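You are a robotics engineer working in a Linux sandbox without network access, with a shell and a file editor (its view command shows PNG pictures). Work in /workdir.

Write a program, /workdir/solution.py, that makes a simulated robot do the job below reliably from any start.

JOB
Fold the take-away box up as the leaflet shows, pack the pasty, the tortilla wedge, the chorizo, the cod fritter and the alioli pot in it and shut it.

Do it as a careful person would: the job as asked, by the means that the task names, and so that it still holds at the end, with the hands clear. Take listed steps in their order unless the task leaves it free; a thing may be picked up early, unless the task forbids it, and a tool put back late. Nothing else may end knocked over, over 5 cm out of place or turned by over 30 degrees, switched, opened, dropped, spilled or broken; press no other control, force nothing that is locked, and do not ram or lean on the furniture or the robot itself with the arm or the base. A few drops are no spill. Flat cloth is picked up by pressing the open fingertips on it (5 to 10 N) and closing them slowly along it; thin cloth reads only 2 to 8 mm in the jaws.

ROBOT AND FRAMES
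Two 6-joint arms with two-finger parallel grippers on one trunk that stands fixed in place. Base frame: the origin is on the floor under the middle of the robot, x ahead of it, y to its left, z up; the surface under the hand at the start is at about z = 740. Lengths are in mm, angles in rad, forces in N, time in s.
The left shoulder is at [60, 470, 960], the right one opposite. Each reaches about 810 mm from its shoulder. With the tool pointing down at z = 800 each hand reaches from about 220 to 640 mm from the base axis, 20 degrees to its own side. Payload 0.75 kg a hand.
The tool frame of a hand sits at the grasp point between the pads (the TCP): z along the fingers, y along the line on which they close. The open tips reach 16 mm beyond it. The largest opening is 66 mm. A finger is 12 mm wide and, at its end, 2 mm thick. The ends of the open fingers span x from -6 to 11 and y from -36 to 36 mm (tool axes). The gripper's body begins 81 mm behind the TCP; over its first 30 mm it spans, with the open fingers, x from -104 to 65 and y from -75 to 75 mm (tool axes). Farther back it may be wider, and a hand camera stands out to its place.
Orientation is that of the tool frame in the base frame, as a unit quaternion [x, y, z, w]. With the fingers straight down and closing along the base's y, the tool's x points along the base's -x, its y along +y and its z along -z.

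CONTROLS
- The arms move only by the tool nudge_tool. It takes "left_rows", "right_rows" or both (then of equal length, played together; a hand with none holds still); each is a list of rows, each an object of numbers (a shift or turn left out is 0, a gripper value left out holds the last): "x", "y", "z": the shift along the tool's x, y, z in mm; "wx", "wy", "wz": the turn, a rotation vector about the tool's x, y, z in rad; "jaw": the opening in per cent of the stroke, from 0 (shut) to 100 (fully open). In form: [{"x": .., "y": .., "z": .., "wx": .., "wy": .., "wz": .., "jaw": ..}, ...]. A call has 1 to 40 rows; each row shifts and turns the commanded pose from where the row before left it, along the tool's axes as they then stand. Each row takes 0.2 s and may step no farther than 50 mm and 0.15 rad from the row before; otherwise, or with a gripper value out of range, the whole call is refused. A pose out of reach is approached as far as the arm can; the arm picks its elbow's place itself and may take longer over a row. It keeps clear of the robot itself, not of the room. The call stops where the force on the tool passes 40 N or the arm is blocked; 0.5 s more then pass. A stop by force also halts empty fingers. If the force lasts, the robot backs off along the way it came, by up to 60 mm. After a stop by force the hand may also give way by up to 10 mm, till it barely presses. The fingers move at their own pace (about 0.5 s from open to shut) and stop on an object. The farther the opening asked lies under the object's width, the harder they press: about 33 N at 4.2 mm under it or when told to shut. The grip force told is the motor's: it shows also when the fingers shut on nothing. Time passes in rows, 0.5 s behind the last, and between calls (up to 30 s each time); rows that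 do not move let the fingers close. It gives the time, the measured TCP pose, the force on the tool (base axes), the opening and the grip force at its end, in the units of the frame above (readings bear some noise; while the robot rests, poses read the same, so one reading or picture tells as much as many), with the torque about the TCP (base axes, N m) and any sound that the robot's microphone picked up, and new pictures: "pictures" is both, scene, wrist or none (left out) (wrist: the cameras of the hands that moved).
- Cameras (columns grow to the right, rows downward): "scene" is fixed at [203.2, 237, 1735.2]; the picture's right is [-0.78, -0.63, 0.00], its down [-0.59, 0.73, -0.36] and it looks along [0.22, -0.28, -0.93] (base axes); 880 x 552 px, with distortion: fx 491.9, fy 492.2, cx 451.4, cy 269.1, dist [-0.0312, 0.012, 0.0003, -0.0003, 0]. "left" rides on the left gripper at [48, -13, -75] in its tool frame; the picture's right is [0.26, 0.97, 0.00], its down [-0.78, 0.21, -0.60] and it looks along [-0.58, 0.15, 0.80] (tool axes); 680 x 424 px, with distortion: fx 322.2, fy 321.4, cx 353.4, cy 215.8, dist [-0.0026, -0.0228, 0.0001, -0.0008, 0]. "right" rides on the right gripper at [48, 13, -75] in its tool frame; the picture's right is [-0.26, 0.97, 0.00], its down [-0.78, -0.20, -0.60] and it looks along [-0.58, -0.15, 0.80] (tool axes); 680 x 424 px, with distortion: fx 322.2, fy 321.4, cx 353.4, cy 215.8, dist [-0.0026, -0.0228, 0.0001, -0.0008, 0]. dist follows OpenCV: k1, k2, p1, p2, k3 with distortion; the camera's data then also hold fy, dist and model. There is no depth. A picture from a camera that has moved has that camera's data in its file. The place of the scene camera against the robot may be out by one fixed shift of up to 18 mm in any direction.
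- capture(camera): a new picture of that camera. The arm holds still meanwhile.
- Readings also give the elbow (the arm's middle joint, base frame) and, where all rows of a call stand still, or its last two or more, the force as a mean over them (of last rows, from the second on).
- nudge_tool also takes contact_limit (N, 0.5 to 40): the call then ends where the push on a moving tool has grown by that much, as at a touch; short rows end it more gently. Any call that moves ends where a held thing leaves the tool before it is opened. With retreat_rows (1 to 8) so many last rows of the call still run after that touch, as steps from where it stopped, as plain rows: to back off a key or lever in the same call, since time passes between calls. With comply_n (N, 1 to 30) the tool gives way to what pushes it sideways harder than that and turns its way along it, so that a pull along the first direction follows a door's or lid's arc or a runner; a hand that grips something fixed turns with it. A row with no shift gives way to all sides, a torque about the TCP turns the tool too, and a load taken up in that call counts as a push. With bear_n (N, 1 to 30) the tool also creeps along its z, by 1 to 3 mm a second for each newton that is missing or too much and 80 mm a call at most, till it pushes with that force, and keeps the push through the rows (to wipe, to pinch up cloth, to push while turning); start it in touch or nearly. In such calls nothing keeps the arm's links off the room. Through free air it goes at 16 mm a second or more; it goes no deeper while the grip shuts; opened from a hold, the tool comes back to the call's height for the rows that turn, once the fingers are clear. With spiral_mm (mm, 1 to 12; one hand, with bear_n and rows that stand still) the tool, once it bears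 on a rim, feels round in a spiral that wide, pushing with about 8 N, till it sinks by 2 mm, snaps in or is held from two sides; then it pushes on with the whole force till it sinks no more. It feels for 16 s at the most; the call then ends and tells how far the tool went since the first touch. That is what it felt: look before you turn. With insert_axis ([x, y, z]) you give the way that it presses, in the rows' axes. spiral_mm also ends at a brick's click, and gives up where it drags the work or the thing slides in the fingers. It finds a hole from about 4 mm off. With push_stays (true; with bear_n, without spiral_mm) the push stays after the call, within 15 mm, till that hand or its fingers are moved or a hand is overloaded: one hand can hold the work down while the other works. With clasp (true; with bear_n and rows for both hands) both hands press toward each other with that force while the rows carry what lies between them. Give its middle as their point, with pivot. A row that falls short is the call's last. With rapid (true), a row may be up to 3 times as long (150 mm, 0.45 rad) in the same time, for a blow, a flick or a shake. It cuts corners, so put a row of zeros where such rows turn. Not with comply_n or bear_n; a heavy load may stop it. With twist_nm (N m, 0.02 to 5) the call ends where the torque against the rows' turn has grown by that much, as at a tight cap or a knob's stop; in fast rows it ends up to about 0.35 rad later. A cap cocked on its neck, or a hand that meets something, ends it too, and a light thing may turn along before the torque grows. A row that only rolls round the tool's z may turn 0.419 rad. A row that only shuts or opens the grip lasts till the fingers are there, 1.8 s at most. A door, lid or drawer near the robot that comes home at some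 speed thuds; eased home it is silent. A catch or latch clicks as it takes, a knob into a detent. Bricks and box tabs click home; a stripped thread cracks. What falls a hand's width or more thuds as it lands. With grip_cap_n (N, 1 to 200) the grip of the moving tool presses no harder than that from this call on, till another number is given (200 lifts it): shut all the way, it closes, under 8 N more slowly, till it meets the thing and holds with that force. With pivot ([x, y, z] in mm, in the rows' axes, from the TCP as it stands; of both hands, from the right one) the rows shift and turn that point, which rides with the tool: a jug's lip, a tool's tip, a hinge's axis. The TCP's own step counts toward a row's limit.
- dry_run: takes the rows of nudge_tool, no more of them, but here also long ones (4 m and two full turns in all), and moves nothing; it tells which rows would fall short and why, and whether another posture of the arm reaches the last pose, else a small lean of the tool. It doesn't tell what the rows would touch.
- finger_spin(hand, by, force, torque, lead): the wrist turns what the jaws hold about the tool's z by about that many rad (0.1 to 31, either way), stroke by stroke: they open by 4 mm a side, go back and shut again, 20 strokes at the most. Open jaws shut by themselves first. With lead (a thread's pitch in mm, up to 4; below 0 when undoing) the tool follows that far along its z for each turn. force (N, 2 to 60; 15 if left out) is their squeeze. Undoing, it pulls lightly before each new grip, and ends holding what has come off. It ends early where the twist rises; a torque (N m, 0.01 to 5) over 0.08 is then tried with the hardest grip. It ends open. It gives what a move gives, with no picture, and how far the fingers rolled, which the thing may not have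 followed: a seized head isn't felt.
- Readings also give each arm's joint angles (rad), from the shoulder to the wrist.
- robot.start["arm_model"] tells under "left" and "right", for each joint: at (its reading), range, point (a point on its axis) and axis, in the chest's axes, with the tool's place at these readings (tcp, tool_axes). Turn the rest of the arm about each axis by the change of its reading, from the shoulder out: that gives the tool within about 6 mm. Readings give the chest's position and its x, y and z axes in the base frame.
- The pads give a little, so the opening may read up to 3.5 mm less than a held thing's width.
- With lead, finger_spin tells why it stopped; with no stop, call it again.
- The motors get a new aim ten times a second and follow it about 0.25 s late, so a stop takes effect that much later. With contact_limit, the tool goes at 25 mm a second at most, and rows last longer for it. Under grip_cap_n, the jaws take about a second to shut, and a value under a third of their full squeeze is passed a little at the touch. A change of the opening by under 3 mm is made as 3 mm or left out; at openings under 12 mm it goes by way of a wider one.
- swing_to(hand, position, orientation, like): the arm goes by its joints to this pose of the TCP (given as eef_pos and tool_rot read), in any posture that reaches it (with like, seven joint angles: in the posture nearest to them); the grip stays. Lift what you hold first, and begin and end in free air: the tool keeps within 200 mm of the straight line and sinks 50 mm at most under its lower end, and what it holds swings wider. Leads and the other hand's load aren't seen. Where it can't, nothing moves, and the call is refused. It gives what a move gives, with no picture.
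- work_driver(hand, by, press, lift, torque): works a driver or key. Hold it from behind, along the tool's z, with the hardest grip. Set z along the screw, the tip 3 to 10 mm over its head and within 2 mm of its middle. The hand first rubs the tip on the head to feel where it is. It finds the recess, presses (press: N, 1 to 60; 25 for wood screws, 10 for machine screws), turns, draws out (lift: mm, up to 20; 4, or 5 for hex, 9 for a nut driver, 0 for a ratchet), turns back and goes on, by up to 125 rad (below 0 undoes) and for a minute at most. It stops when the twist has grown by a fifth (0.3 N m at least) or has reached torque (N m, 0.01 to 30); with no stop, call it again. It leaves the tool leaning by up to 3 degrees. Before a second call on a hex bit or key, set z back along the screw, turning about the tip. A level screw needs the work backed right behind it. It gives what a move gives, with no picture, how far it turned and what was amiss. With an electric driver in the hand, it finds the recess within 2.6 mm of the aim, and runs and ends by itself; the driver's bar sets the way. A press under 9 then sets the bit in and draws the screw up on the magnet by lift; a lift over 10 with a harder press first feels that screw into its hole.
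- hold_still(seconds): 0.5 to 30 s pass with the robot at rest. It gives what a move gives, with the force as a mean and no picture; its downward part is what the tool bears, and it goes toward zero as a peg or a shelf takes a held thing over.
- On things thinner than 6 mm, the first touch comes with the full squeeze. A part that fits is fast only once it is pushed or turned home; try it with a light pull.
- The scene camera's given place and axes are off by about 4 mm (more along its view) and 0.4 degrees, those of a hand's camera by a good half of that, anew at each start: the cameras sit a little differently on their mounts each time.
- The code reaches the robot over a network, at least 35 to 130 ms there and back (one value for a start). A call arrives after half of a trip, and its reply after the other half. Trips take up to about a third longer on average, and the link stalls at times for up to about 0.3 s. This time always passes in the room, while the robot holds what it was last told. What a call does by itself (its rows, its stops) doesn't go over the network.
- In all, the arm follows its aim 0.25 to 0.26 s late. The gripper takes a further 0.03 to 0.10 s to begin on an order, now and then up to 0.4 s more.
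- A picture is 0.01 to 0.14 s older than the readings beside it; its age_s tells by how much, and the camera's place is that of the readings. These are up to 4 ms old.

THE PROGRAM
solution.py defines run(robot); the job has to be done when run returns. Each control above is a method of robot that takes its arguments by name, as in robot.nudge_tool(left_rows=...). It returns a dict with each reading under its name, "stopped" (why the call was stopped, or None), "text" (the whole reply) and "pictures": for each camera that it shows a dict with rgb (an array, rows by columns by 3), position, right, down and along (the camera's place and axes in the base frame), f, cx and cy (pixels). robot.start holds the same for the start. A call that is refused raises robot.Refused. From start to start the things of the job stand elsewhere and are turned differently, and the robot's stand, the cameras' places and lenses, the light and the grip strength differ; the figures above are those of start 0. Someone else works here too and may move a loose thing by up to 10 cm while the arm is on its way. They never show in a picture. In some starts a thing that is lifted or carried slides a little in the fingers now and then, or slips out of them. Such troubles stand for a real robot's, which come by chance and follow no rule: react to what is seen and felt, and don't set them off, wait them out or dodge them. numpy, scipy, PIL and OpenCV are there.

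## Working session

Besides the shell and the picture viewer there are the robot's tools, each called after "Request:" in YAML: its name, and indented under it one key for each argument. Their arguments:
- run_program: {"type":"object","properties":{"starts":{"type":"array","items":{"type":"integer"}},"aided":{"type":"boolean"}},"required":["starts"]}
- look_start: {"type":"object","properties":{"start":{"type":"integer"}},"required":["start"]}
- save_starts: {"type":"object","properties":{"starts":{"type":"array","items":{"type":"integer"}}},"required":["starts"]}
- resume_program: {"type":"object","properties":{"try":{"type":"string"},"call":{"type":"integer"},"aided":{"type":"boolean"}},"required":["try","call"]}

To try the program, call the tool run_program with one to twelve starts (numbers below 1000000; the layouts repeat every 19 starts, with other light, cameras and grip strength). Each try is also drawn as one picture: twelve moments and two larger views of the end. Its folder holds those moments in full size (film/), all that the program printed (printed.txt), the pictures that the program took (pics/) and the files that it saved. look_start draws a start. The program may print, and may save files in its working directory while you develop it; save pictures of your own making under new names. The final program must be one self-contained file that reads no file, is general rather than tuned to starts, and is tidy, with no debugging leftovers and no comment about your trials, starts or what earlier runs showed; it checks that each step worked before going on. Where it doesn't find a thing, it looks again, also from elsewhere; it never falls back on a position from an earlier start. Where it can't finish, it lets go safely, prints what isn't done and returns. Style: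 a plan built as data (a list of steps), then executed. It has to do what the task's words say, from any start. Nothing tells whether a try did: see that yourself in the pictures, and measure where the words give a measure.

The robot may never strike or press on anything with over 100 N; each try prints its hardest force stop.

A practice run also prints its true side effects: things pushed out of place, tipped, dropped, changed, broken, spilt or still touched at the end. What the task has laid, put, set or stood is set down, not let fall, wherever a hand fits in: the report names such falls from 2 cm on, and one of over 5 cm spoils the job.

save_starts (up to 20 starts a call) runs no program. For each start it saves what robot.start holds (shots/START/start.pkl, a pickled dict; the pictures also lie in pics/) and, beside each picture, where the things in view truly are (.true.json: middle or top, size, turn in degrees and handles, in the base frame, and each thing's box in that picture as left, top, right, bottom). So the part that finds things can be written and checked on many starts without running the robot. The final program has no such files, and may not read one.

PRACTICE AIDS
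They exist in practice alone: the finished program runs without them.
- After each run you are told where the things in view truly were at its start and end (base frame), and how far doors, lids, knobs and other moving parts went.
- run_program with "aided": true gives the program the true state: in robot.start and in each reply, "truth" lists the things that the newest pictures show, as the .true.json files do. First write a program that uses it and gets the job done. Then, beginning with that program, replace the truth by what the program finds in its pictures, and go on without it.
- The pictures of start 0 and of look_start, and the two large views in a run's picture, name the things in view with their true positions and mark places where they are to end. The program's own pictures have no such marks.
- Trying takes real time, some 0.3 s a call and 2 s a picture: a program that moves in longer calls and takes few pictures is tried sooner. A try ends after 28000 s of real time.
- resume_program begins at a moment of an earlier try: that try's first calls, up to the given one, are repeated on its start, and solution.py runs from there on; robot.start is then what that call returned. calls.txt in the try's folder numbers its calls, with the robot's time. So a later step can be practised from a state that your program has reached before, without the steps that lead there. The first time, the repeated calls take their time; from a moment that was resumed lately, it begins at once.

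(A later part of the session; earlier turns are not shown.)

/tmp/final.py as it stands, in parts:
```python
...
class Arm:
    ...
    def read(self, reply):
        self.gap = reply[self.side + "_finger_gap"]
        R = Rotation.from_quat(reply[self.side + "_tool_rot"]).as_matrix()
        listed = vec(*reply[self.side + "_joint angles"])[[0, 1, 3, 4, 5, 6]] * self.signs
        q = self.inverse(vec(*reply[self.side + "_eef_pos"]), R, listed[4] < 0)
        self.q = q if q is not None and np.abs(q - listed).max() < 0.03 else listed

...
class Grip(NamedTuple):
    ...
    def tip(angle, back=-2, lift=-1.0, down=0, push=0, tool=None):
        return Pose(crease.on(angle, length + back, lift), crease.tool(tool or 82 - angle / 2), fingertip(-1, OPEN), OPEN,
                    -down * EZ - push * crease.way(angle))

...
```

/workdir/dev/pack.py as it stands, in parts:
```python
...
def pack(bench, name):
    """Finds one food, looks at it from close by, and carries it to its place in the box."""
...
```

```bash
cd /workdir && python3 final.py && cp solution.py sol_final_e.py; wc -l solution.py; grep -n "note(\|say(\|tell(\|report(\|open(\|pickle\|truth" solution.py; awk 'length>132{print FILENAME":"FNR": "length}' solution.py; python3 -m pyflakes solution.py 2>&1 | head; sed -n '/^WEDGE, POT/,/^def top_view/p;/^def wedge_patch/,/^def find_food/p;/^def fit_wedge/,/^def slot_of/p;/^def best_style/,/^def pack/p' solution.py
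```

```text
undefined set() unused {'run'}
attributes never read set() | lines 1997 longest 137 semicolons ['fit first tells how each arm truly stands against its readings. PLAN, at the end, lists the steps; each is checked,', '    The origin is the middle of the floor; y points to the front wall and x to the far side.', '    The fresh crease is stiff and needs a deep grip; a shallow one then leaves the hand room to fold it all the way.']
1997 solution.py
solution.py:744: 136
solution.py:810: 133
solution.py:1042: 134
solution.py:1233: 137
solution.py:1673: 136
python3.13: No module named pyflakes
WEDGE, POT = "tortilla wedge", "alioli pot"
FOODS = {"pasty": Food(72, 39, 0.59, (3, 9), 2, (45, 35)),
         WEDGE: Food(79, 40, 0.68, (19, 26), 5, (-44, 34)),
         "chorizo": Food(80, 27, 0.2, (8, 17), 5, (2, 12)),
         "cod fritter": Food(56, 41, 0.52, (10, 19), 5, (-43, -50)),
         POT: Food(49, 49, None, (31, 31), 12, (42, -51))}


WEDGE_CORNERS = vec(*((x, y, z) for x, y in ((48, -5), (48, 5), (-27, -20), (-27, 20), (-31, 0)) for z in (-13, 13)))
SURVEY = (0, 0, 0), (60, -50, 0), (-60, 50, 0), (0, 150, 0), (0, 280, 0)  # where to look, from where a food is thought to be


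class Spot(NamedTuple):
    """Where a food stands, and the bearing of its length in degrees."""
    point: np.ndarray
    bearing: float

    def raised(self, height):
        return self._replace(point=self.point + height * EZ)


def top_view(view, image, middle, reach, height):
def wedge_patch(view):
    """The picture's largest patch of the wedge's yellow, as an image; blank where there is none."""
    yellow = (cv2.GaussianBlur(hue_of(view), (0, 0), 1.0) > 0.63) & (view.colour[..., 0] - view.colour[..., 2] > 0.1)
    yellow = cv2.morphologyEx(yellow.astype(np.uint8), cv2.MORPH_OPEN, np.ones((5, 5)))
    browned = cv2.dilate(yellow, np.ones((11, 11))) & (vividness(view) > 0.26)
    labels = cv2.connectedComponents(yellow | browned)[1]
    sizes = np.bincount(labels[labels > 0], minlength=1)
    return np.float32((labels == sizes.argmax()) & (sizes.max() > 500))


def size_up(cells, corner):
    """The length, width and spot of a patch in a top view that has its first cell at this corner."""
    across, along = np.linalg.eigh(np.cov(cells.T))[1].T
    waist = cells[np.abs((cells - cells.mean(0)) @ along) < 5] @ across
    point = corner + along * (cells @ along).mean() + across * (waist.min() + waist.max()) / 2
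    return np.ptp(cells @ along), np.ptp(cells @ across), Spot(vec(*point, TRAY_FLOOR), bearing_of(along) % 180)


def find_overturned_wedge(view, middle, reach):
    """The wedge is pale below, and is then known by its whole outline."""
    cells = np.argwhere(np.all([top_view(view, wedge_patch(view), middle, reach, height) > 0.5 for height in (2, 22)], 0))
    if len(cells) < 1200:
        return None
    length, width, spot = size_up(cells[:, ::-1], middle[:2] - reach)
    return spot if abs(length - FOODS[WEDGE].length) < 10 and abs(width - FOODS[WEDGE].width) < 7 else None


def find_food(view, name, middle, reach, taken=()):
def fit_wedge(views, point):
    """The middle and axes (to the tip, across, out of the golden face) that give the wedge its outline in the views, or None."""
    ways = np.array([rz(angle)[:2, 0] for angle in np.arange(0, 2 * np.pi, np.pi / 12)]).T
    outlines = [(view, np.argwhere(wedge_patch(view))[:, ::-1]) for view in views]
    bounds = [(view, (pixels @ ways).max(0)) for view, pixels in outlines if len(pixels)]
    if len(bounds) < 2:
        return None
    fits = []
    for start in Rotation.create_group("I").as_matrix():
        def misfit(x):
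            corners = point + x[:3] + WEDGE_CORNERS @ (turn(x[3:]) @ start).T
            return np.concatenate([(view.project(corners) @ ways).max(0) - bound for view, bound in bounds])

        x = np.zeros(6)
        for scale in (20, 3):
            x = settle(misfit, x, vec(60, 60, 40, 1, 1, 1), scale)
        fits.append((np.minimum(np.abs(misfit(x)), 10).mean(), point + x[:3], turn(x[3:]) @ start))
    off, middle, R = min(fits, key=lambda fit: fit[0])

    def paleness(R):
        face = middle + vec((-15, 0, 13), (0, 0, 13), (15, 0, 13)) @ R.T
        return sum((sample(hue_of(view), view.project(face)).mean() - 0.74) * max((view.place[0] - face[1]) @ R[:, 2] - 20, 0)
                   for view in views)

    return (middle, min((R, R @ rx(np.pi)), key=paleness)) if off < 4 else None


def measure_wedge(bench):
    """Finds the wedge however it has come to rest: its middle and axes, or None."""
    for shift in SURVEY:
        target = bench.foods[WEDGE].point + shift
        bench.watch(bench.right, target, 310, 180, 74)
        view = bench.views(bench.right)[0]
        cells = np.argwhere(top_view(view, wedge_patch(view), target, 210, 20) > 0.5)[:, ::-1]
        if len(cells) > 500:
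            point, views = vec(*(cells.mean(0) + target[:2] - 210), TRAY_FLOOR + 20), []
            for bearing in (180, 270, 0):
                bench.watch(bench.right, point, 250, bearing, 68)
                views += bench.views(bench.right)
            found = fit_wedge(views, point)
            if found:
                return found
    return None


def slot_of(box, name):
def best_style(bench, name, spots, leans=None, turns=None):
    """The way to hold this food that suits the arm best, all along from the one spot to the other, or None."""
    arm, food, walls = bench.right, FOODS[name], bench.box.distances(but="floor")

    def merit(style):
        carried = [style.pose(spots, share, food.hold + LIFT) for share in np.linspace(0, 1, 9)]
        ends = [style.pose(spots, share, food.hold) for share in (0, 1)]
        ease = min(bench.ease(arm, ends[:1] + carried + ends[1:]), 1)
        for pose in ends if ease > -np.inf else ():
            points, sizes = arm.balls(arm.posture(pose), food.width + 6)
            ease = min(ease, 0.7 + (walls(points) - sizes).min() / 12)
        return ease - style.leans[0] / 100

    leans = leans or [(lean, lean) for lean in (0, 10, 18, 25, 32)]
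    turns = turns or (itertools.product((-90, -75, -105), (0, 20, 45, -20, -45, -90)) if name == POT else ((0, 0), (180, 0), (-180, 0)))
    style = max(itertools.starmap(Style, itertools.product((0, 180), leans, turns)), key=merit)
    return style if merit(style) > (0.3 if is_packed(bench.box, spots[0]) else -0.5) else None


def carry(bench, name, spots, style, low):
    """Comes down on a food, takes it with a light grip, sets it down at the second spot and rises from it."""
    arm, food, at = bench.right, FOODS[name], partial(style.pose, spots)
    high = food.hold + LIFT
    bench.line(arm, [at(0, low + 10)], step=10)
    with suppress(Trouble):
        bench.line(arm, [at(0, low)] * 2, step=4)
    p, R = arm.pose()
    if (p + R @ fingertip(0, 0) - at(0, low).point)[2] > 4:  # a fingertip stands on the rim of the tray
        bench.line(arm, [at(0, low + 12)] + [at(0, low + 12, arm.gap - 8)] * 3 + [at(0, low)] * 2, step=4)
    bench.line(arm, [at(0, low, 0)] * 10, grip_cap_n=4)
    bench.grasps[name] += 1
    if not 0.45 * food.width < arm.gap < food.width + 6:
        raise Trouble(f"the {name} is not in the hand")
    bench.way_down = [at(0, high), at(0, low)]
    bench.line(arm, [at(0, high)], step=10)
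    bench.line(arm, [at(share, high) for share in np.linspace(0, 1, 9)[1:]], step=15)
    bench.check_stayed(bench.views(bench.left, "both"))
    if arm.gap < 0.4 * food.width:
        raise Trouble(f"the {name} has left the hand")
    bench.foods[name], bench.way_down = spots[1], []
    bench.line(arm, [at(1, low + 10)], step=10, loose=True)
    bench.line(arm, [at(1, low + 1)] * 2, step=3, loose=True)
    away = [at(1, high), style.overlooking(spots, 1, high + 5)]
    bench.line(arm, [at(1, low + 1, arm.gap + 12)] * 4 + away, step=10, grip_cap_n=200)


def move_wedge(bench, spots, leans=((0, 0), (12, 12), (-12, -12)), turns=(-360, -180, 0, 180)):
    """Carries the wedge from an odd place. Tells whether the arm could."""
    style = best_style(bench, WEDGE, spots, leans, [(0, more) for more in turns])
    if style:
        bench.travel(bench.right, style.pose(spots, 0, 80, 52), bench.box)
        carry(bench, WEDGE, spots, style, FOODS[WEDGE].hold)
    return style is not None


def topple(bench, middle, R):
    """Tips the standing wedge over on to its pale face, or first takes it to the tray, where there is room for that."""
    arm, corners = bench.right, middle + WEDGE_CORNERS @ R.T
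    neck = (2 * corners[np.argsort(corners[:, 2])[-2:]].mean(0) + middle) / 3

    def room(way):
        bed = vec(*middle[:2], TRAY_FLOOR + 10) + np.linspace(15, 95, 8)[:, None] * way
        apart = [np.linalg.norm(bed - spot.point, axis=1).min() - 25 for name, spot in bench.foods.items() if name != WEDGE]
        return min(*apart, bench.box.distances(but="floor")(bed).min(), bed[:, 0].min() - bench.edge)

    way = -unit(R[:, 2] * (1, 1, 0))
    if room(way) < 15:
        held = Spot(neck - 18 * EZ, bearing_of(way) - 90)
        goal = bench.served[WEDGE].raised(held.point[2] - corners[:, 2].min())
        if move_wedge(bench, [held, goal], turns=(-360, -270, -90, 0, 90)):
            return
        way = max(way, -way, key=room)
    strokes = [[Pose(neck + along * way + up * EZ, hand(bearing_of(way) + flip, lean, bearing_of(neck - arm.shoulder)), gap=0)
                for along, up in ((-27, 50), (-27, 0), (23, 0), (23, 50))] for lean in (0, 20) for flip in (0, 180)]
    stroke = max(strokes, key=lambda poses: min(bench.ease(arm, poses), 0.5))
    bench.travel(arm, stroke[0], bench.box)
    bench.line(arm, stroke[1:], step=5)


def right_wedge(bench):
    """Lays the wedge on a face again after a slip. On a cut side it is packed as it lies: tells whether that is done."""
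    slot = slot_of(bench.box, WEDGE)
    for _ in range(4):
        found = measure_wedge(bench)
        if found is None:
            break
        middle, R = found
        spot = bench.foods[WEDGE] = Spot(vec(*middle[:2], TRAY_FLOOR), bearing_of(R[:, 0]) % 180)
        if abs(R[2, 2]) > 0.9:
            break
        if abs(R[2, 1]) > 0.7:
            if np.linalg.norm(spot.point - slot.point) < 18 or not move_wedge(bench, [spot, slot]):
                return is_packed(bench.box, spot)
        elif abs(R[2, 2]) < 0.5:
            topple(bench, middle, R)
        else:  # it leans on something, and the hand swings its lower end up on the way
            ahead = np.cross(R[:, 1], EZ)
            held = Spot(middle - 9 * EZ, bearing_of(-np.sign(ahead @ R[:, 0] * R[2, 0]) * ahead))
            move_wedge(bench, [held, bench.served[WEDGE].raised(4)], ((-20, 20), (-10, 30), (0, 33)))
    return False


def pack(bench, name):
```

```bash
cd /workdir && cmp solution.py sol_final_e.py && echo same && wc -l solution.py && awk 'length>125 {print FILENAME": "FNR": "length}' solution.py | head -40 && grep -n -B4 -A3 "^WEDGE_CORNERS" solution.py
```

```text
same
1997 solution.py
solution.py: 368: 126
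solution.py: 384: 127
solution.py: 507: 126
solution.py: 571: 132
solution.py: 639: 127
solution.py: 744: 136
solution.py: 810: 133
solution.py: 1042: 134
solution.py: 1073: 127
solution.py: 1224: 128
solution.py: 1233: 137
solution.py: 1243: 131
solution.py: 1327: 130
solution.py: 1477: 130
solution.py: 1488: 127
solution.py: 1591: 129
solution.py: 1611: 126
solution.py: 1653: 128
solution.py: 1673: 136
solution.py: 1731: 126
solution.py: 1855: 126
solution.py: 1929: 129
solution.py: 1930: 127
solution.py: 1933: 130
1447-         "cod fritter": Food(56, 41, 0.52, (10, 19), 5, (-43, -50)),
1448-         POT: Food(49, 49, None, (31, 31), 12, (42, -51))}
1449-
1450-
1451:WEDGE_CORNERS = vec(*((x, y, z) for x, y in ((48, -5), (48, 5), (-27, -20), (-27, 20), (-31, 0)) for z in (-13, 13)))
1452-SURVEY = (0, 0, 0), (60, -50, 0), (-60, 50, 0), (0, 150, 0), (0, 280, 0)  # where to look, from where a food is thought to be
1453-
1454-
```

```bash
cd /workdir && cat final.py | head -80
```

```text
"""Builds the final solution.py: the dev sources without any logging."""
import ast,builtins,re,sys
src=''.join(open(f'/workdir/dev/{n}.py').read() for n in 'arm ctl box see bench fold lid pack close plan'.split())
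lines=src.split('\n'); cuts=[]
for node in ast.walk(ast.parse(src)):
    if isinstance(node,ast.Expr) and isinstance(node.value,ast.Call) and getattr(node.value.func,'id','') in('say','note','report','tell'):
        assert node.lineno==node.end_lineno; cuts.append((node.lineno-1,node.col_offset,node.end_col_offset))
for i,a,b in sorted(cuts,reverse=True):
    l=lines[i]; head=l[:a]
    lines[i]=(head[:-2]+l[b:]) if head.endswith('; ') else None if not head.strip() and not l[b:] else 1/0
out='\n'.join(l for l in lines if l is not None)
tree=ast.parse(out); names=[n for n in ast.walk(tree) if isinstance(n,ast.Name)]
defined={n.id for n in names if not isinstance(n.ctx,ast.Load)}|{n.name for n in ast.walk(tree) if isinstance(n,(ast.FunctionDef,ast.ClassDef,ast.ExceptHandler))}|{a.arg for a in ast.walk(tree) if isinstance(a,ast.arg)}|{(a.asname or a.name) for a in ast.walk(tree) if isinstance(a,ast.alias)}
used={n.id for n in names if isinstance(n.ctx,ast.Load)}|{n.attr for n in ast.walk(tree) if isinstance(n,ast.Attribute) and isinstance(n.ctx,ast.Load)}
print('undefined',{n.id for n in names}-defined-set(dir(builtins)),'unused',{d for d in defined-used if d and not d.startswith('_')})
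print('attributes never read',{n.attr for n in ast.walk(tree) if isinstance(n,ast.Attribute)}-used,'| lines',out.count('\n'),'longest',max(map(len,out.split('\n'))),'semicolons',[l for l in out.split('\n') if '; ' in l and '"""' not in l][:3])
open(sys.argv[1] if len(sys.argv)>1 else '/workdir/solution.py','w').write(out)
```

```bash
cd /workdir && grep -n -B4 -A2 "^WEDGE_CORNERS" dev/pack.py && sed -n 1436,1453p solution.py && for n in 571 744 810 1042 1233 1243 1673; do sed -n "${n}p" solution.py; done
```

```text
22-         "cod fritter": Food(56, 41, 0.52, (10, 19), 5, (-43, -50)),
23-         POT: Food(49, 49, None, (31, 31), 12, (42, -51))}
24-
25-
26:WEDGE_CORNERS = vec(*((x, y, z) for x, y in ((48, -5), (48, 5), (-27, -20), (-27, 20), (-31, 0)) for z in (-13, 13)))
27-SURVEY = (0, 0, 0), (60, -50, 0), (-60, 50, 0), (0, 150, 0), (0, 280, 0)  # where to look, from where a food is thought to be
28-
    width: float
    hue: float  # from 0 for red to 1 for yellow
    widest: tuple  # the heights between which it has about its full outline
    hold: float  # the height of the fingertips that take it
    slot: tuple  # its place on the floor of the box


WEDGE, POT = "tortilla wedge", "alioli pot"
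FOODS = {"pasty": Food(72, 39, 0.59, (3, 9), 2, (45, 35)),
         WEDGE: Food(79, 40, 0.68, (19, 26), 5, (-44, 34)),
         "chorizo": Food(80, 27, 0.2, (8, 17), 5, (2, 12)),
         "cod fritter": Food(56, 41, 0.52, (10, 19), 5, (-43, -50)),
         POT: Food(49, 49, None, (31, 31), 12, (42, -51))}


WEDGE_CORNERS = vec(*((x, y, z) for x, y in ((48, -5), (48, 5), (-27, -20), (-27, 20), (-31, 0)) for z in (-13, 13)))
SURVEY = (0, 0, 0), (60, -50, 0), (-60, 50, 0), (0, 150, 0), (0, 280, 0)  # where to look, from where a food is thought to be

    return np.tile(found[:, 0].astype(int), 2), np.vstack([found[:, 1:4], found[:, 1:4] + CARD * EZ]), np.tile(found[:, 4:], (2, 1))
        good, found = strongest_step(step * (step > 0.03) * (profiles(light, pixels, normals, reach, -3) < 0.3), pixels, normals, reach)
        poses = [Pose(target - distance * along, axes(along, rz(rad(roll)) @ EX) @ view.T, lens, OPEN) for roll in range(5, 360, 20)]
        bench.line(right, [tip(0, down=d, push=p) for d, p in ((11, 0), (11, 7), (11, 8), (16, 13), (17, push), (17, push))], step=12)
    keys = [(55.5, 47, 10, 5, 10), (58, 34, 2, 12, 8), (62, 26, -4, 16, 7), (68, 21, -7, 14, 6), (73, 14, -7, 12, 6), (74, 4, -7, 12, 6)]
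    bench.line(arm, [Pose(box.place((0, 98.5, z)), tool(0), gap=30 if closed else OPEN) for z in (11, 11, 11, 11, 90)], loose=True)
    turns = turns or (itertools.product((-90, -75, -105), (0, 20, 45, -20, -45, -90)) if name == POT else ((0, 0), (180, 0), (-180, 0)))
```

```bash
cd /workdir && python3 - <<'E'
p='dev/pack.py'; s=open(p).read()
a='''(42, -51))}


WEDGE_CORNERS = '''
b='''(42, -51))}
# The corners of the wedge in its own frame, with x toward its tip.
WEDGE_CORNERS = '''
assert s.count(a)==1
open(p,'w').write(s.replace(a,b))
E
python3 final.py && diff solution.py sol_final_e.py; cp solution.py sol_final_f.py; python3 -c "import ast;ast.parse(open('solution.py').read())"
```

```text
undefined set() unused {'run'}
attributes never read set() | lines 1996 longest 137 semicolons ['fit first tells how each arm truly stands against its readings. PLAN, at the end, lists the steps; each is checked,', '    The origin is the middle of the floor; y points to the front wall and x to the far side.', '    The fresh crease is stiff and needs a deep grip; a shallow one then leaves the hand room to fold it all the way.']
1449c1449,1450
< # The corners of the wedge in its own frame, with x toward its tip.
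---
> 
> 
```

Request:
run_program:
  starts: [512,513,514,515,516,517,518,519,520,521,522,523]
  aided: false

```text
start 512: the program ran to its end; ended at 1195 s after 441 calls; force stops 0; side effects: none; picture: runs/130_start512/film.png
truly, at the start (base frame, mm): take-away box middle [491.0, 247.0, 741.0], turned -178.0 degrees; pasty middle [328.0, -255.0, 754.0], turned -86.0 degrees; take-away box inside top [491.0, 246.0, 743.0], turned -178.0 degrees; tortilla wedge middle [390.0, -255.0, 757.0], turned -90.0 degrees; chorizo middle [452.0, -255.0, 756.0], turned -96.0 degrees; cod fritter middle [510.0, -255.0, 758.0], turned -82.0 degrees; alioli pot middle [572.0, -255.0, 759.0], turned -90.0 degrees; take-away box right back ear middle [374.0, 119.0, 741.0], turned to 0.0 degrees (shut 90.0, open 0.0); take-away box right lid wing middle [387.0, -5.0, 741.0], turned to 0.0 degrees (shut 90.0, open 0.0); black order tray middle [450.0, -255.0, 746.0], turned -90.0 degrees; take-away box lid middle [498.0, 1.0, 741.0], turned to 0.0 degrees (shut 90.0, open 0.0); take-away box back wall middle [495.0, 122.0, 741.0], turned to -0.0 degrees (shut 90.0, open 0.0); take-away box right side middle [370.0, 244.0, 741.0], turned to 0.0 degrees (shut 90.0, open 0.0); take-away box lid flap middle [501.0, -115.0, 741.0], turned to 0.0 degrees (shut 90.0, open 0.0); take-away box left lid wing middle [609.0, 1.0, 741.0], turned to 0.0 degrees (shut 90.0, open 0.0); take-away box left back ear middle [615.0, 126.0, 741.0], turned to 0.0 degrees (shut 90.0, open 0.0)
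truly, at the end (base frame, mm): take-away box middle [369.0, 15.0, 741.0], turned -2.0 degrees; take-away box inside top [369.0, 17.0, 743.0], turned -2.0 degrees; take-away box left lid wing middle [279.0, 23.0, 770.0], turned to 94.5 degrees (shut 90.0, open 0.0); take-away box left side middle [272.0, 20.0, 766.0], turned to 89.5 degrees (shut 90.0, open 0.0); take-away box lid middle [369.0, 23.0, 789.0], turned to 92.8 degrees (shut 90.0, open 0.0); take-away box back wall middle [373.0, 118.0, 766.0], turned to 87.4 degrees (shut 90.0, open 0.0); take-away box wall top middle [365.0, -83.0, 790.0], turned to 81.0 degrees (shut 90.0, open 0.0); black order tray middle [449.0, -255.0, 746.0], turned -90.0 degrees; take-away box lid flap middle [365.0, -75.0, 769.0], turned to 86.9 degrees (shut 90.0, open 0.0); take-away box inner wall middle [365.0, -79.0, 767.0], turned to 98.1 degrees (shut 90.0, open 0.0); take-away box front wall middle [364.0, -86.0, 766.0], turned to 89.5 degrees (shut 90.0, open 0.0); take-away box right lid wing middle [461.0, 15.0, 770.0], turned to 90.9 degrees (shut 90.0, open 0.0); take-away box right side middle [465.0, 11.0, 766.0], turned to 89.5 degrees (shut 90.0, open 0.0); burger press plunger middle [610.0, -670.0, 1042.0], slid to -0.0 (shut 0.0, open 85.0)
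truly, parts that move: take-away box right back ear turns from 90 (shut) to 0 (open) degrees: 0 at the start, -7.3 to 148.6 on the way, 89.4 at the end; take-away box right lid wing turns from 90 (shut) to 0 (open) degrees: 0 at the start, 0 to 158.3 on the way, 90.9 at the end; take-away box lid turns from 90 (shut) to 0 (open) degrees: 0 at the start, 0 to 92.8 on the way, 92.8 at the end; take-away box back wall turns from 90 (shut) to 0 (open) degrees: -0 at the start, -0.3 to 90.5 on the way, 87.4 at the end; take-away box right side turns from 90 (shut) to 0 (open) degrees: 0 at the start, 0 to 139.4 on the way, 89.5 at the end; take-away box lid flap turns from 90 (shut) to 0 (open) degrees: 0 at the start, -8.6 to 136.8 on the way, 86.9 at the end; take-away box left lid wing turns from 90 (shut) to 0 (open) degrees: 0 at the start, 0 to 160.2 on the way, 94.5 at the end; take-away box left back ear turns from 90 (shut) to 0 (open) degrees: 0 at the start, -1 to 144.8 on the way, 89.4 at the end
Trying to pack the cod fritter: the cod fritter is no longer there.
The box is folded, packed and shut.

start 513: the program ran to its end; ended at 1221 s after 448 calls; force stops 0; side effects: none; picture: runs/130_start513/film.png
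truly, at the start (base frame, mm): take-away box middle [458.0, 229.0, 741.0], turned 180.0 degrees; pasty middle [328.0, -305.0, 754.0], turned -86.0 degrees; take-away box inside top [458.0, 227.0, 743.0], turned 180.0 degrees; tortilla wedge middle [390.0, -305.0, 757.0], turned -90.0 degrees; chorizo middle [452.0, -305.0, 756.0], turned -96.0 degrees; cod fritter middle [510.0, -305.0, 758.0], turned -82.0 degrees; alioli pot middle [572.0, -305.0, 759.0], turned -90.0 degrees; black order tray middle [450.0, -305.0, 746.0], turned -90.0 degrees; take-away box lid flap middle [458.0, -133.0, 741.0], turned to 0.0 degrees (shut 90.0, open 0.0); take-away box right back ear middle [338.0, 104.0, 741.0], turned to 0.0 degrees (shut 90.0, open 0.0); take-away box right lid wing middle [347.0, -20.0, 741.0], turned to 0.0 degrees (shut 90.0, open 0.0); take-away box right side middle [338.0, 229.0, 741.0], turned to 0.0 degrees (shut 90.0, open 0.0); take-away box back wall middle [458.0, 103.0, 741.0], turned to -0.0 degrees (shut 90.0, open 0.0); take-away box lid middle [458.0, -17.0, 741.0], turned to 0.0 degrees (shut 90.0, open 0.0); take-away box left lid wing middle [569.0, -21.0, 741.0], turned to 0.0 degrees (shut 90.0, open 0.0); take-away box left back ear middle [579.0, 104.0, 741.0], turned to 0.0 degrees (shut 90.0, open 0.0)
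truly, at the end (base frame, mm): take-away box middle [373.0, 23.0, 741.0], turned -1.0 degrees; take-away box inside top [373.0, 24.0, 743.0], turned -1.0 degrees; take-away box left lid wing middle [283.0, 28.0, 771.0], turned to 96.0 degrees (shut 90.0, open 0.0); take-away box left side middle [277.0, 25.0, 766.0], turned to 89.5 degrees (shut 90.0, open 0.0); take-away box lid middle [373.0, 30.0, 790.0], turned to 92.4 degrees (shut 90.0, open 0.0); take-away box back wall middle [376.0, 125.0, 766.0], turned to 87.4 degrees (shut 90.0, open 0.0); black order tray middle [452.0, -305.0, 746.0], turned -90.0 degrees; take-away box wall top middle [371.0, -76.0, 790.0], turned to 81.0 degrees (shut 90.0, open 0.0); take-away box lid flap middle [371.0, -68.0, 771.0], turned to 87.2 degrees (shut 90.0, open 0.0); take-away box inner wall middle [371.0, -72.0, 767.0], turned to 98.1 degrees (shut 90.0, open 0.0); take-away box front wall middle [371.0, -79.0, 766.0], turned to 89.5 degrees (shut 90.0, open 0.0); take-away box right lid wing middle [465.0, 24.0, 771.0], turned to 90.4 degrees (shut 90.0, open 0.0); take-away box right side middle [470.0, 20.0, 766.0], turned to 89.5 degrees (shut 90.0, open 0.0)
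truly, parts that move: take-away box lid flap turns from 90 (shut) to 0 (open) degrees: 0 at the start, -10.1 to 136.2 on the way, 87.2 at the end; take-away box right back ear turns from 90 (shut) to 0 (open) degrees: 0 at the start, -7.7 to 152.5 on the way, 89.4 at the end; take-away box right lid wing turns from 90 (shut) to 0 (open) degrees: 0 at the start, 0 to 156.8 on the way, 90.4 at the end; take-away box right side turns from 90 (shut) to 0 (open) degrees: 0 at the start, 0 to 139.6 on the way, 89.5 at the end; take-away box back wall turns from 90 (shut) to 0 (open) degrees: -0 at the start, -0.1 to 90.5 on the way, 87.4 at the end; take-away box lid turns from 90 (shut) to 0 (open) degrees: 0 at the start, 0 to 92.4 on the way, 92.4 at the end; take-away box left lid wing turns from 90 (shut) to 0 (open) degrees: 0 at the start, 0 to 162.1 on the way, 96 at the end; take-away box left back ear turns from 90 (shut) to 0 (open) degrees: 0 at the start, -1 to 148.2 on the way, 89.4 at the end
Trying to roll the front wall over the ears: the liner is wedged in the jaws.
The box is folded, packed and shut.

start 514: the program ran to its end; ended at 1178 s after 432 calls; force stops 0; side effects: none; picture: runs/130_start514/film.png
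truly, at the start (base frame, mm): take-away box middle [506.0, 265.0, 741.0], turned 179.0 degrees; pasty middle [378.0, -255.0, 754.0], turned -86.0 degrees; take-away box inside top [506.0, 263.0, 743.0], turned 179.0 degrees; tortilla wedge middle [440.0, -255.0, 757.0], turned -90.0 degrees; chorizo middle [502.0, -255.0, 756.0], turned -96.0 degrees; cod fritter middle [560.0, -255.0, 758.0], turned -82.0 degrees; alioli pot middle [622.0, -255.0, 759.0], turned -90.0 degrees; take-away box right back ear middle [383.0, 142.0, 741.0], turned to 0.0 degrees (shut 90.0, open 0.0); take-away box right lid wing middle [391.0, 17.0, 741.0], turned to 0.0 degrees (shut 90.0, open 0.0); take-away box right side middle [385.0, 267.0, 741.0], turned to 0.0 degrees (shut 90.0, open 0.0); take-away box back wall middle [504.0, 139.0, 741.0], turned to -0.0 degrees (shut 90.0, open 0.0); take-away box lid middle [502.0, 19.0, 741.0], turned to 0.0 degrees (shut 90.0, open 0.0); fork drawer middle [469.0, -853.0, 736.0], slid to 0.0 (shut 0.0, open 352.0); take-away box lid flap middle [500.0, -97.0, 741.0], turned to 0.0 degrees (shut 90.0, open 0.0); burger press plunger middle [660.0, -670.0, 1042.0], slid to -0.0 (shut 0.0, open 85.0); mince ball middle [635.0, -839.0, 893.0], turned -90.0 degrees
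truly, at the end (base frame, mm): take-away box middle [382.0, 21.0, 741.0], turned -1.0 degrees; take-away box inside top [382.0, 23.0, 743.0], turned -1.0 degrees; take-away box left lid wing middle [291.0, 26.0, 771.0], turned to 94.5 degrees (shut 90.0, open 0.0); take-away box left side middle [285.0, 23.0, 766.0], turned to 89.5 degrees (shut 90.0, open 0.0); take-away box lid middle [382.0, 28.0, 790.0], turned to 92.5 degrees (shut 90.0, open 0.0); take-away box back wall middle [383.0, 124.0, 766.0], turned to 87.4 degrees (shut 90.0, open 0.0); take-away box wall top middle [380.0, -77.0, 790.0], turned to 80.7 degrees (shut 90.0, open 0.0); take-away box lid flap middle [380.0, -69.0, 770.0], turned to 87.1 degrees (shut 90.0, open 0.0); take-away box inner wall middle [380.0, -73.0, 767.0], turned to 98.4 degrees (shut 90.0, open 0.0); take-away box front wall middle [380.0, -81.0, 766.0], turned to 89.5 degrees (shut 90.0, open 0.0); black order tray middle [499.0, -255.0, 746.0], turned -90.0 degrees; take-away box right lid wing middle [473.0, 24.0, 771.0], turned to 92.7 degrees (shut 90.0, open 0.0); take-away box right side middle [478.0, 20.0, 766.0], turned to 89.5 degrees (shut 90.0, open 0.0)
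truly, parts that move: take-away box right back ear turns from 90 (shut) to 0 (open) degrees: 0 at the start, -7.8 to 154.9 on the way, 89.4 at the end; take-away box right lid wing turns from 90 (shut) to 0 (open) degrees: 0 at the start, 0 to 158.3 on the way, 92.7 at the end; take-away box right side turns from 90 (shut) to 0 (open) degrees: 0 at the start, 0 to 139.7 on the way, 89.5 at the end; take-away box back wall turns from 90 (shut) to 0 (open) degrees: -0 at the start, -0.6 to 90.5 on the way, 87.4 at the end; take-away box lid turns from 90 (shut) to 0 (open) degrees: 0 at the start, 0 to 92.5 on the way, 92.5 at the end; fork drawer slides from 0 (shut) to 352 (open) mm: 0 at the start, 0 to 0 on the way, 0 at the end; take-away box lid flap turns from 90 (shut) to 0 (open) degrees: 0 at the start, -10.3 to 136.3 on the way, 87.1 at the end; burger press plunger slides from 0 (shut) to 85 (open) mm: -0 at the start, -0 to -0 on the way, -0 at the end
The box is folded, packed and shut.

start 515: the program ran to its end; ended at 1124 s after 415 calls; force stops 0; side effects: none; picture: runs/130_start515/film.png
truly, at the start (base frame, mm): take-away box middle [540.0, 314.0, 741.0], turned 167.0 degrees; pasty middle [378.0, -205.0, 754.0], turned -86.0 degrees; take-away box inside top [539.0, 313.0, 743.0], turned 167.0 degrees; tortilla wedge middle [440.0, -205.0, 757.0], turned -90.0 degrees; chorizo middle [502.0, -205.0, 756.0], turned -96.0 degrees; cod fritter middle [560.0, -205.0, 758.0], turned -82.0 degrees; alioli pot middle [622.0, -205.0, 759.0], turned -90.0 degrees; black order tray middle [500.0, -205.0, 746.0], turned -90.0 degrees; take-away box lid flap middle [457.0, -39.0, 741.0], turned to 0.0 degrees (shut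 90.0, open 0.0); take-away box right lid wing middle [375.0, 96.0, 741.0], turned to 0.0 degrees (shut 90.0, open 0.0); take-away box right back ear middle [394.0, 220.0, 741.0], turned to 0.0 degrees (shut 90.0, open 0.0); take-away box lid middle [484.0, 74.0, 741.0], turned to 0.0 degrees (shut 90.0, open 0.0); take-away box back wall middle [511.0, 192.0, 741.0], turned to -0.0 degrees (shut 90.0, open 0.0); take-away box left lid wing middle [591.0, 46.0, 741.0], turned to 0.0 degrees (shut 90.0, open 0.0); take-away box right side middle [422.0, 342.0, 741.0], turned to 0.0 degrees (shut 90.0, open 0.0)
truly, at the end (base frame, mm): take-away box middle [379.0, 24.0, 741.0], turned -1.0 degrees; take-away box inside top [379.0, 26.0, 743.0], turned -1.0 degrees; take-away box left lid wing middle [289.0, 30.0, 769.0], turned to 94.3 degrees (shut 90.0, open 0.0); take-away box left side middle [282.0, 26.0, 766.0], turned to 89.5 degrees (shut 90.0, open 0.0); take-away box lid middle [379.0, 31.0, 788.0], turned to 93.4 degrees (shut 90.0, open 0.0); take-away box back wall middle [382.0, 127.0, 766.0], turned to 87.4 degrees (shut 90.0, open 0.0); take-away box wall top middle [377.0, -74.0, 790.0], turned to 82.9 degrees (shut 90.0, open 0.0); take-away box inner wall middle [377.0, -71.0, 767.0], turned to 96.2 degrees (shut 90.0, open 0.0); take-away box front wall middle [377.0, -78.0, 766.0], turned to 89.4 degrees (shut 90.0, open 0.0); take-away box right lid wing middle [471.0, 26.0, 769.0], turned to 91.6 degrees (shut 90.0, open 0.0); take-away box right side middle [476.0, 22.0, 766.0], turned to 89.5 degrees (shut 90.0, open 0.0); black order tray middle [503.0, -204.0, 746.0], turned -90.0 degrees
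truly, parts that move: take-away box lid flap turns from 90 (shut) to 0 (open) degrees: 0 at the start, -8.8 to 135.5 on the way, 86.3 at the end; take-away box right lid wing turns from 90 (shut) to 0 (open) degrees: 0 at the start, -0.1 to 159.5 on the way, 91.6 at the end; take-away box right back ear turns from 90 (shut) to 0 (open) degrees: 0 at the start, -8.4 to 154.6 on the way, 89.4 at the end; take-away box lid turns from 90 (shut) to 0 (open) degrees: 0 at the start, 0 to 93.4 on the way, 93.4 at the end; take-away box back wall turns from 90 (shut) to 0 (open) degrees: -0 at the start, -1.1 to 90.5 on the way, 87.4 at the end; take-away box left lid wing turns from 90 (shut) to 0 (open) degrees: 0 at the start, 0 to 159.9 on the way, 94.3 at the end; take-away box right side turns from 90 (shut) to 0 (open) degrees: 0 at the start, 0 to 139.9 on the way, 89.5 at the end; take-away box front wall turns from 90 (shut) to 0 (open) degrees: -0 at the start, -0 to 91.2 on the way, 89.4 at the end
The box is folded, packed and shut.

start 516: the program ran to its end; ended at 1223 s after 458 calls; force stops 0; side effects: none; picture: runs/130_start516/film.png
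truly, at the start (base frame, mm): take-away box middle [505.0, 277.0, 741.0], turned 177.0 degrees; pasty middle [378.0, -255.0, 754.0], turned -86.0 degrees; take-away box inside top [505.0, 275.0, 743.0], turned 177.0 degrees; tortilla wedge middle [440.0, -255.0, 757.0], turned -90.0 degrees; chorizo middle [502.0, -255.0, 756.0], turned -96.0 degrees; cod fritter middle [560.0, -255.0, 758.0], turned -82.0 degrees; alioli pot middle [622.0, -255.0, 759.0], turned -90.0 degrees; take-away box right back ear middle [379.0, 157.0, 741.0], turned to 0.0 degrees (shut 90.0, open 0.0); take-away box right lid wing middle [383.0, 33.0, 741.0], turned to 0.0 degrees (shut 90.0, open 0.0); take-away box back wall middle [499.0, 151.0, 741.0], turned to -0.0 degrees (shut 90.0, open 0.0); take-away box lid middle [494.0, 31.0, 741.0], turned to 0.0 degrees (shut 90.0, open 0.0); take-away box right side middle [384.0, 282.0, 741.0], turned to 0.0 degrees (shut 90.0, open 0.0); fork drawer middle [469.0, -853.0, 736.0], slid to 0.0 (shut 0.0, open 352.0); take-away box lid flap middle [489.0, -85.0, 741.0], turned to 0.0 degrees (shut 90.0, open 0.0); mince ball middle [635.0, -839.0, 893.0], turned -90.0 degrees; burger press plunger middle [660.0, -670.0, 1042.0], slid to -0.0 (shut 0.0, open 85.0)
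truly, at the end (base frame, mm): take-away box inside top [375.0, 25.0, 743.0], turned -1.0 degrees; take-away box left lid wing middle [283.0, 29.0, 768.0], turned to 91.6 degrees (shut 90.0, open 0.0); take-away box left side middle [278.0, 25.0, 766.0], turned to 89.5 degrees (shut 90.0, open 0.0); take-away box lid middle [375.0, 31.0, 787.0], turned to 93.8 degrees (shut 90.0, open 0.0); take-away box back wall middle [377.0, 126.0, 766.0], turned to 87.5 degrees (shut 90.0, open 0.0); take-away box wall top middle [373.0, -75.0, 790.0], turned to 80.9 degrees (shut 90.0, open 0.0); take-away box lid flap middle [373.0, -67.0, 766.0], turned to 86.0 degrees (shut 90.0, open 0.0); take-away box inner wall middle [373.0, -71.0, 767.0], turned to 98.1 degrees (shut 90.0, open 0.0); take-away box front wall middle [373.0, -78.0, 766.0], turned to 89.5 degrees (shut 90.0, open 0.0); black order tray middle [508.0, -254.0, 746.0], turned -90.0 degrees; take-away box right lid wing middle [466.0, 26.0, 768.0], turned to 90.4 degrees (shut 90.0, open 0.0); take-away box right side middle [471.0, 22.0, 766.0], turned to 89.5 degrees (shut 90.0, open 0.0); burger press plunger middle [660.0, -670.0, 1042.0], slid to -0.0 (shut 0.0, open 85.0)
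truly, parts that move: take-away box right back ear turns from 90 (shut) to 0 (open) degrees: 0 at the start, -8.7 to 155.1 on the way, 89.4 at the end; take-away box right lid wing turns from 90 (shut) to 0 (open) degrees: 0 at the start, 0 to 172 on the way, 90.4 at the end; take-away box back wall turns from 90 (shut) to 0 (open) degrees: -0 at the start, -0.7 to 90.5 on the way, 87.5 at the end; take-away box lid turns from 90 (shut) to 0 (open) degrees: 0 at the start, 0 to 93.8 on the way, 93.8 at the end; take-away box right side turns from 90 (shut) to 0 (open) degrees: 0 at the start, 0 to 140.1 on the way, 89.5 at the end; fork drawer slides from 0 (shut) to 352 (open) mm: 0 at the start, 0 to 0 on the way, 0 at the end; take-away box lid flap turns from 90 (shut) to 0 (open) degrees: 0 at the start, -9.9 to 136.1 on the way, 86 at the end; burger press plunger slides from 0 (shut) to 85 (open) mm: -0 at the start, -0 to -0 on the way, -0 at the end
Trying to press the crease of the far wing: the far wing stands at 84 degrees.
The box is folded, packed and shut.

start 517: the program ran to its end; ended at 1192 s after 436 calls; force stops 0; side effects: none; picture: runs/130_start517/film.png
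truly, at the start (base frame, mm): take-away box middle [473.0, 336.0, 741.0], turned 178.0 degrees; pasty middle [328.0, -205.0, 754.0], turned -86.0 degrees; take-away box inside top [473.0, 334.0, 743.0], turned 178.0 degrees; tortilla wedge middle [390.0, -205.0, 757.0], turned -90.0 degrees; chorizo middle [452.0, -205.0, 756.0], turned -96.0 degrees; cod fritter middle [510.0, -205.0, 758.0], turned -82.0 degrees; alioli pot middle [572.0, -205.0, 759.0], turned -90.0 degrees; take-away box right lid wing middle [351.0, 91.0, 741.0], turned to 0.0 degrees (shut 90.0, open 0.0); take-away box right back ear middle [347.0, 216.0, 741.0], turned to 0.0 degrees (shut 90.0, open 0.0); take-away box lid middle [462.0, 90.0, 741.0], turned to 0.0 degrees (shut 90.0, open 0.0); take-away box back wall middle [467.0, 210.0, 741.0], turned to -0.0 degrees (shut 90.0, open 0.0); take-away box right side middle [352.0, 341.0, 741.0], turned to 0.0 degrees (shut 90.0, open 0.0); black order tray middle [450.0, -205.0, 746.0], turned -90.0 degrees; take-away box lid flap middle [457.0, -26.0, 741.0], turned to 0.0 degrees (shut 90.0, open 0.0); take-away box left lid wing middle [573.0, 82.0, 741.0], turned to 0.0 degrees (shut 90.0, open 0.0); take-away box left back ear middle [588.0, 205.0, 741.0], turned to 0.0 degrees (shut 90.0, open 0.0)
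truly, at the end (base frame, mm): take-away box left lid wing middle [278.0, 26.0, 771.0], turned to 91.5 degrees (shut 90.0, open 0.0); take-away box left side middle [273.0, 23.0, 766.0], turned to 89.5 degrees (shut 90.0, open 0.0); take-away box lid middle [370.0, 28.0, 790.0], turned to 92.2 degrees (shut 90.0, open 0.0); take-away box back wall middle [371.0, 124.0, 766.0], turned to 87.4 degrees (shut 90.0, open 0.0); take-away box wall top middle [368.0, -77.0, 790.0], turned to 81.4 degrees (shut 90.0, open 0.0); take-away box lid flap middle [368.0, -69.0, 771.0], turned to 87.3 degrees (shut 90.0, open 0.0); take-away box inner wall middle [368.0, -74.0, 767.0], turned to 97.7 degrees (shut 90.0, open 0.0); take-away box front wall middle [368.0, -81.0, 766.0], turned to 89.5 degrees (shut 90.0, open 0.0); burger press plunger middle [610.0, -620.0, 1042.0], slid to -0.0 (shut 0.0, open 85.0); black order tray middle [450.0, -205.0, 746.0], turned -90.0 degrees; take-away box right side middle [466.0, 19.0, 766.0], turned to 89.5 degrees (shut 90.0, open 0.0); mince ball middle [585.0, -789.0, 893.0], turned -90.0 degrees
truly, parts that move: take-away box right lid wing turns from 90 (shut) to 0 (open) degrees: 0 at the start, 0 to 161.3 on the way, 95.2 at the end; take-away box right back ear turns from 90 (shut) to 0 (open) degrees: 0 at the start, -8 to 147.7 on the way, 89.4 at the end; take-away box lid turns from 90 (shut) to 0 (open) degrees: 0 at the start, 0 to 92.2 on the way, 92.2 at the end; take-away box back wall turns from 90 (shut) to 0 (open) degrees: -0 at the start, -0.6 to 90.5 on the way, 87.4 at the end; take-away box right side turns from 90 (shut) to 0 (open) degrees: 0 at the start, 0 to 139.7 on the way, 89.5 at the end; take-away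 box lid flap turns from 90 (shut) to 0 (open) degrees: 0 at the start, -10.5 to 136.1 on the way, 87.3 at the end; take-away box left lid wing turns from 90 (shut) to 0 (open) degrees: 0 at the start, 0 to 159.2 on the way, 91.5 at the end; take-away box left back ear turns from 90 (shut) to 0 (open) degrees: 0 at the start, -1 to 142.8 on the way, 89.4 at the end
Trying to pack the cod fritter: the cod fritter is no longer there.
The box is folded, packed and shut.

start 518: the program ran to its end; ended at 1144 s after 421 calls; force stops 0; side effects: none; picture: runs/130_start518/film.png
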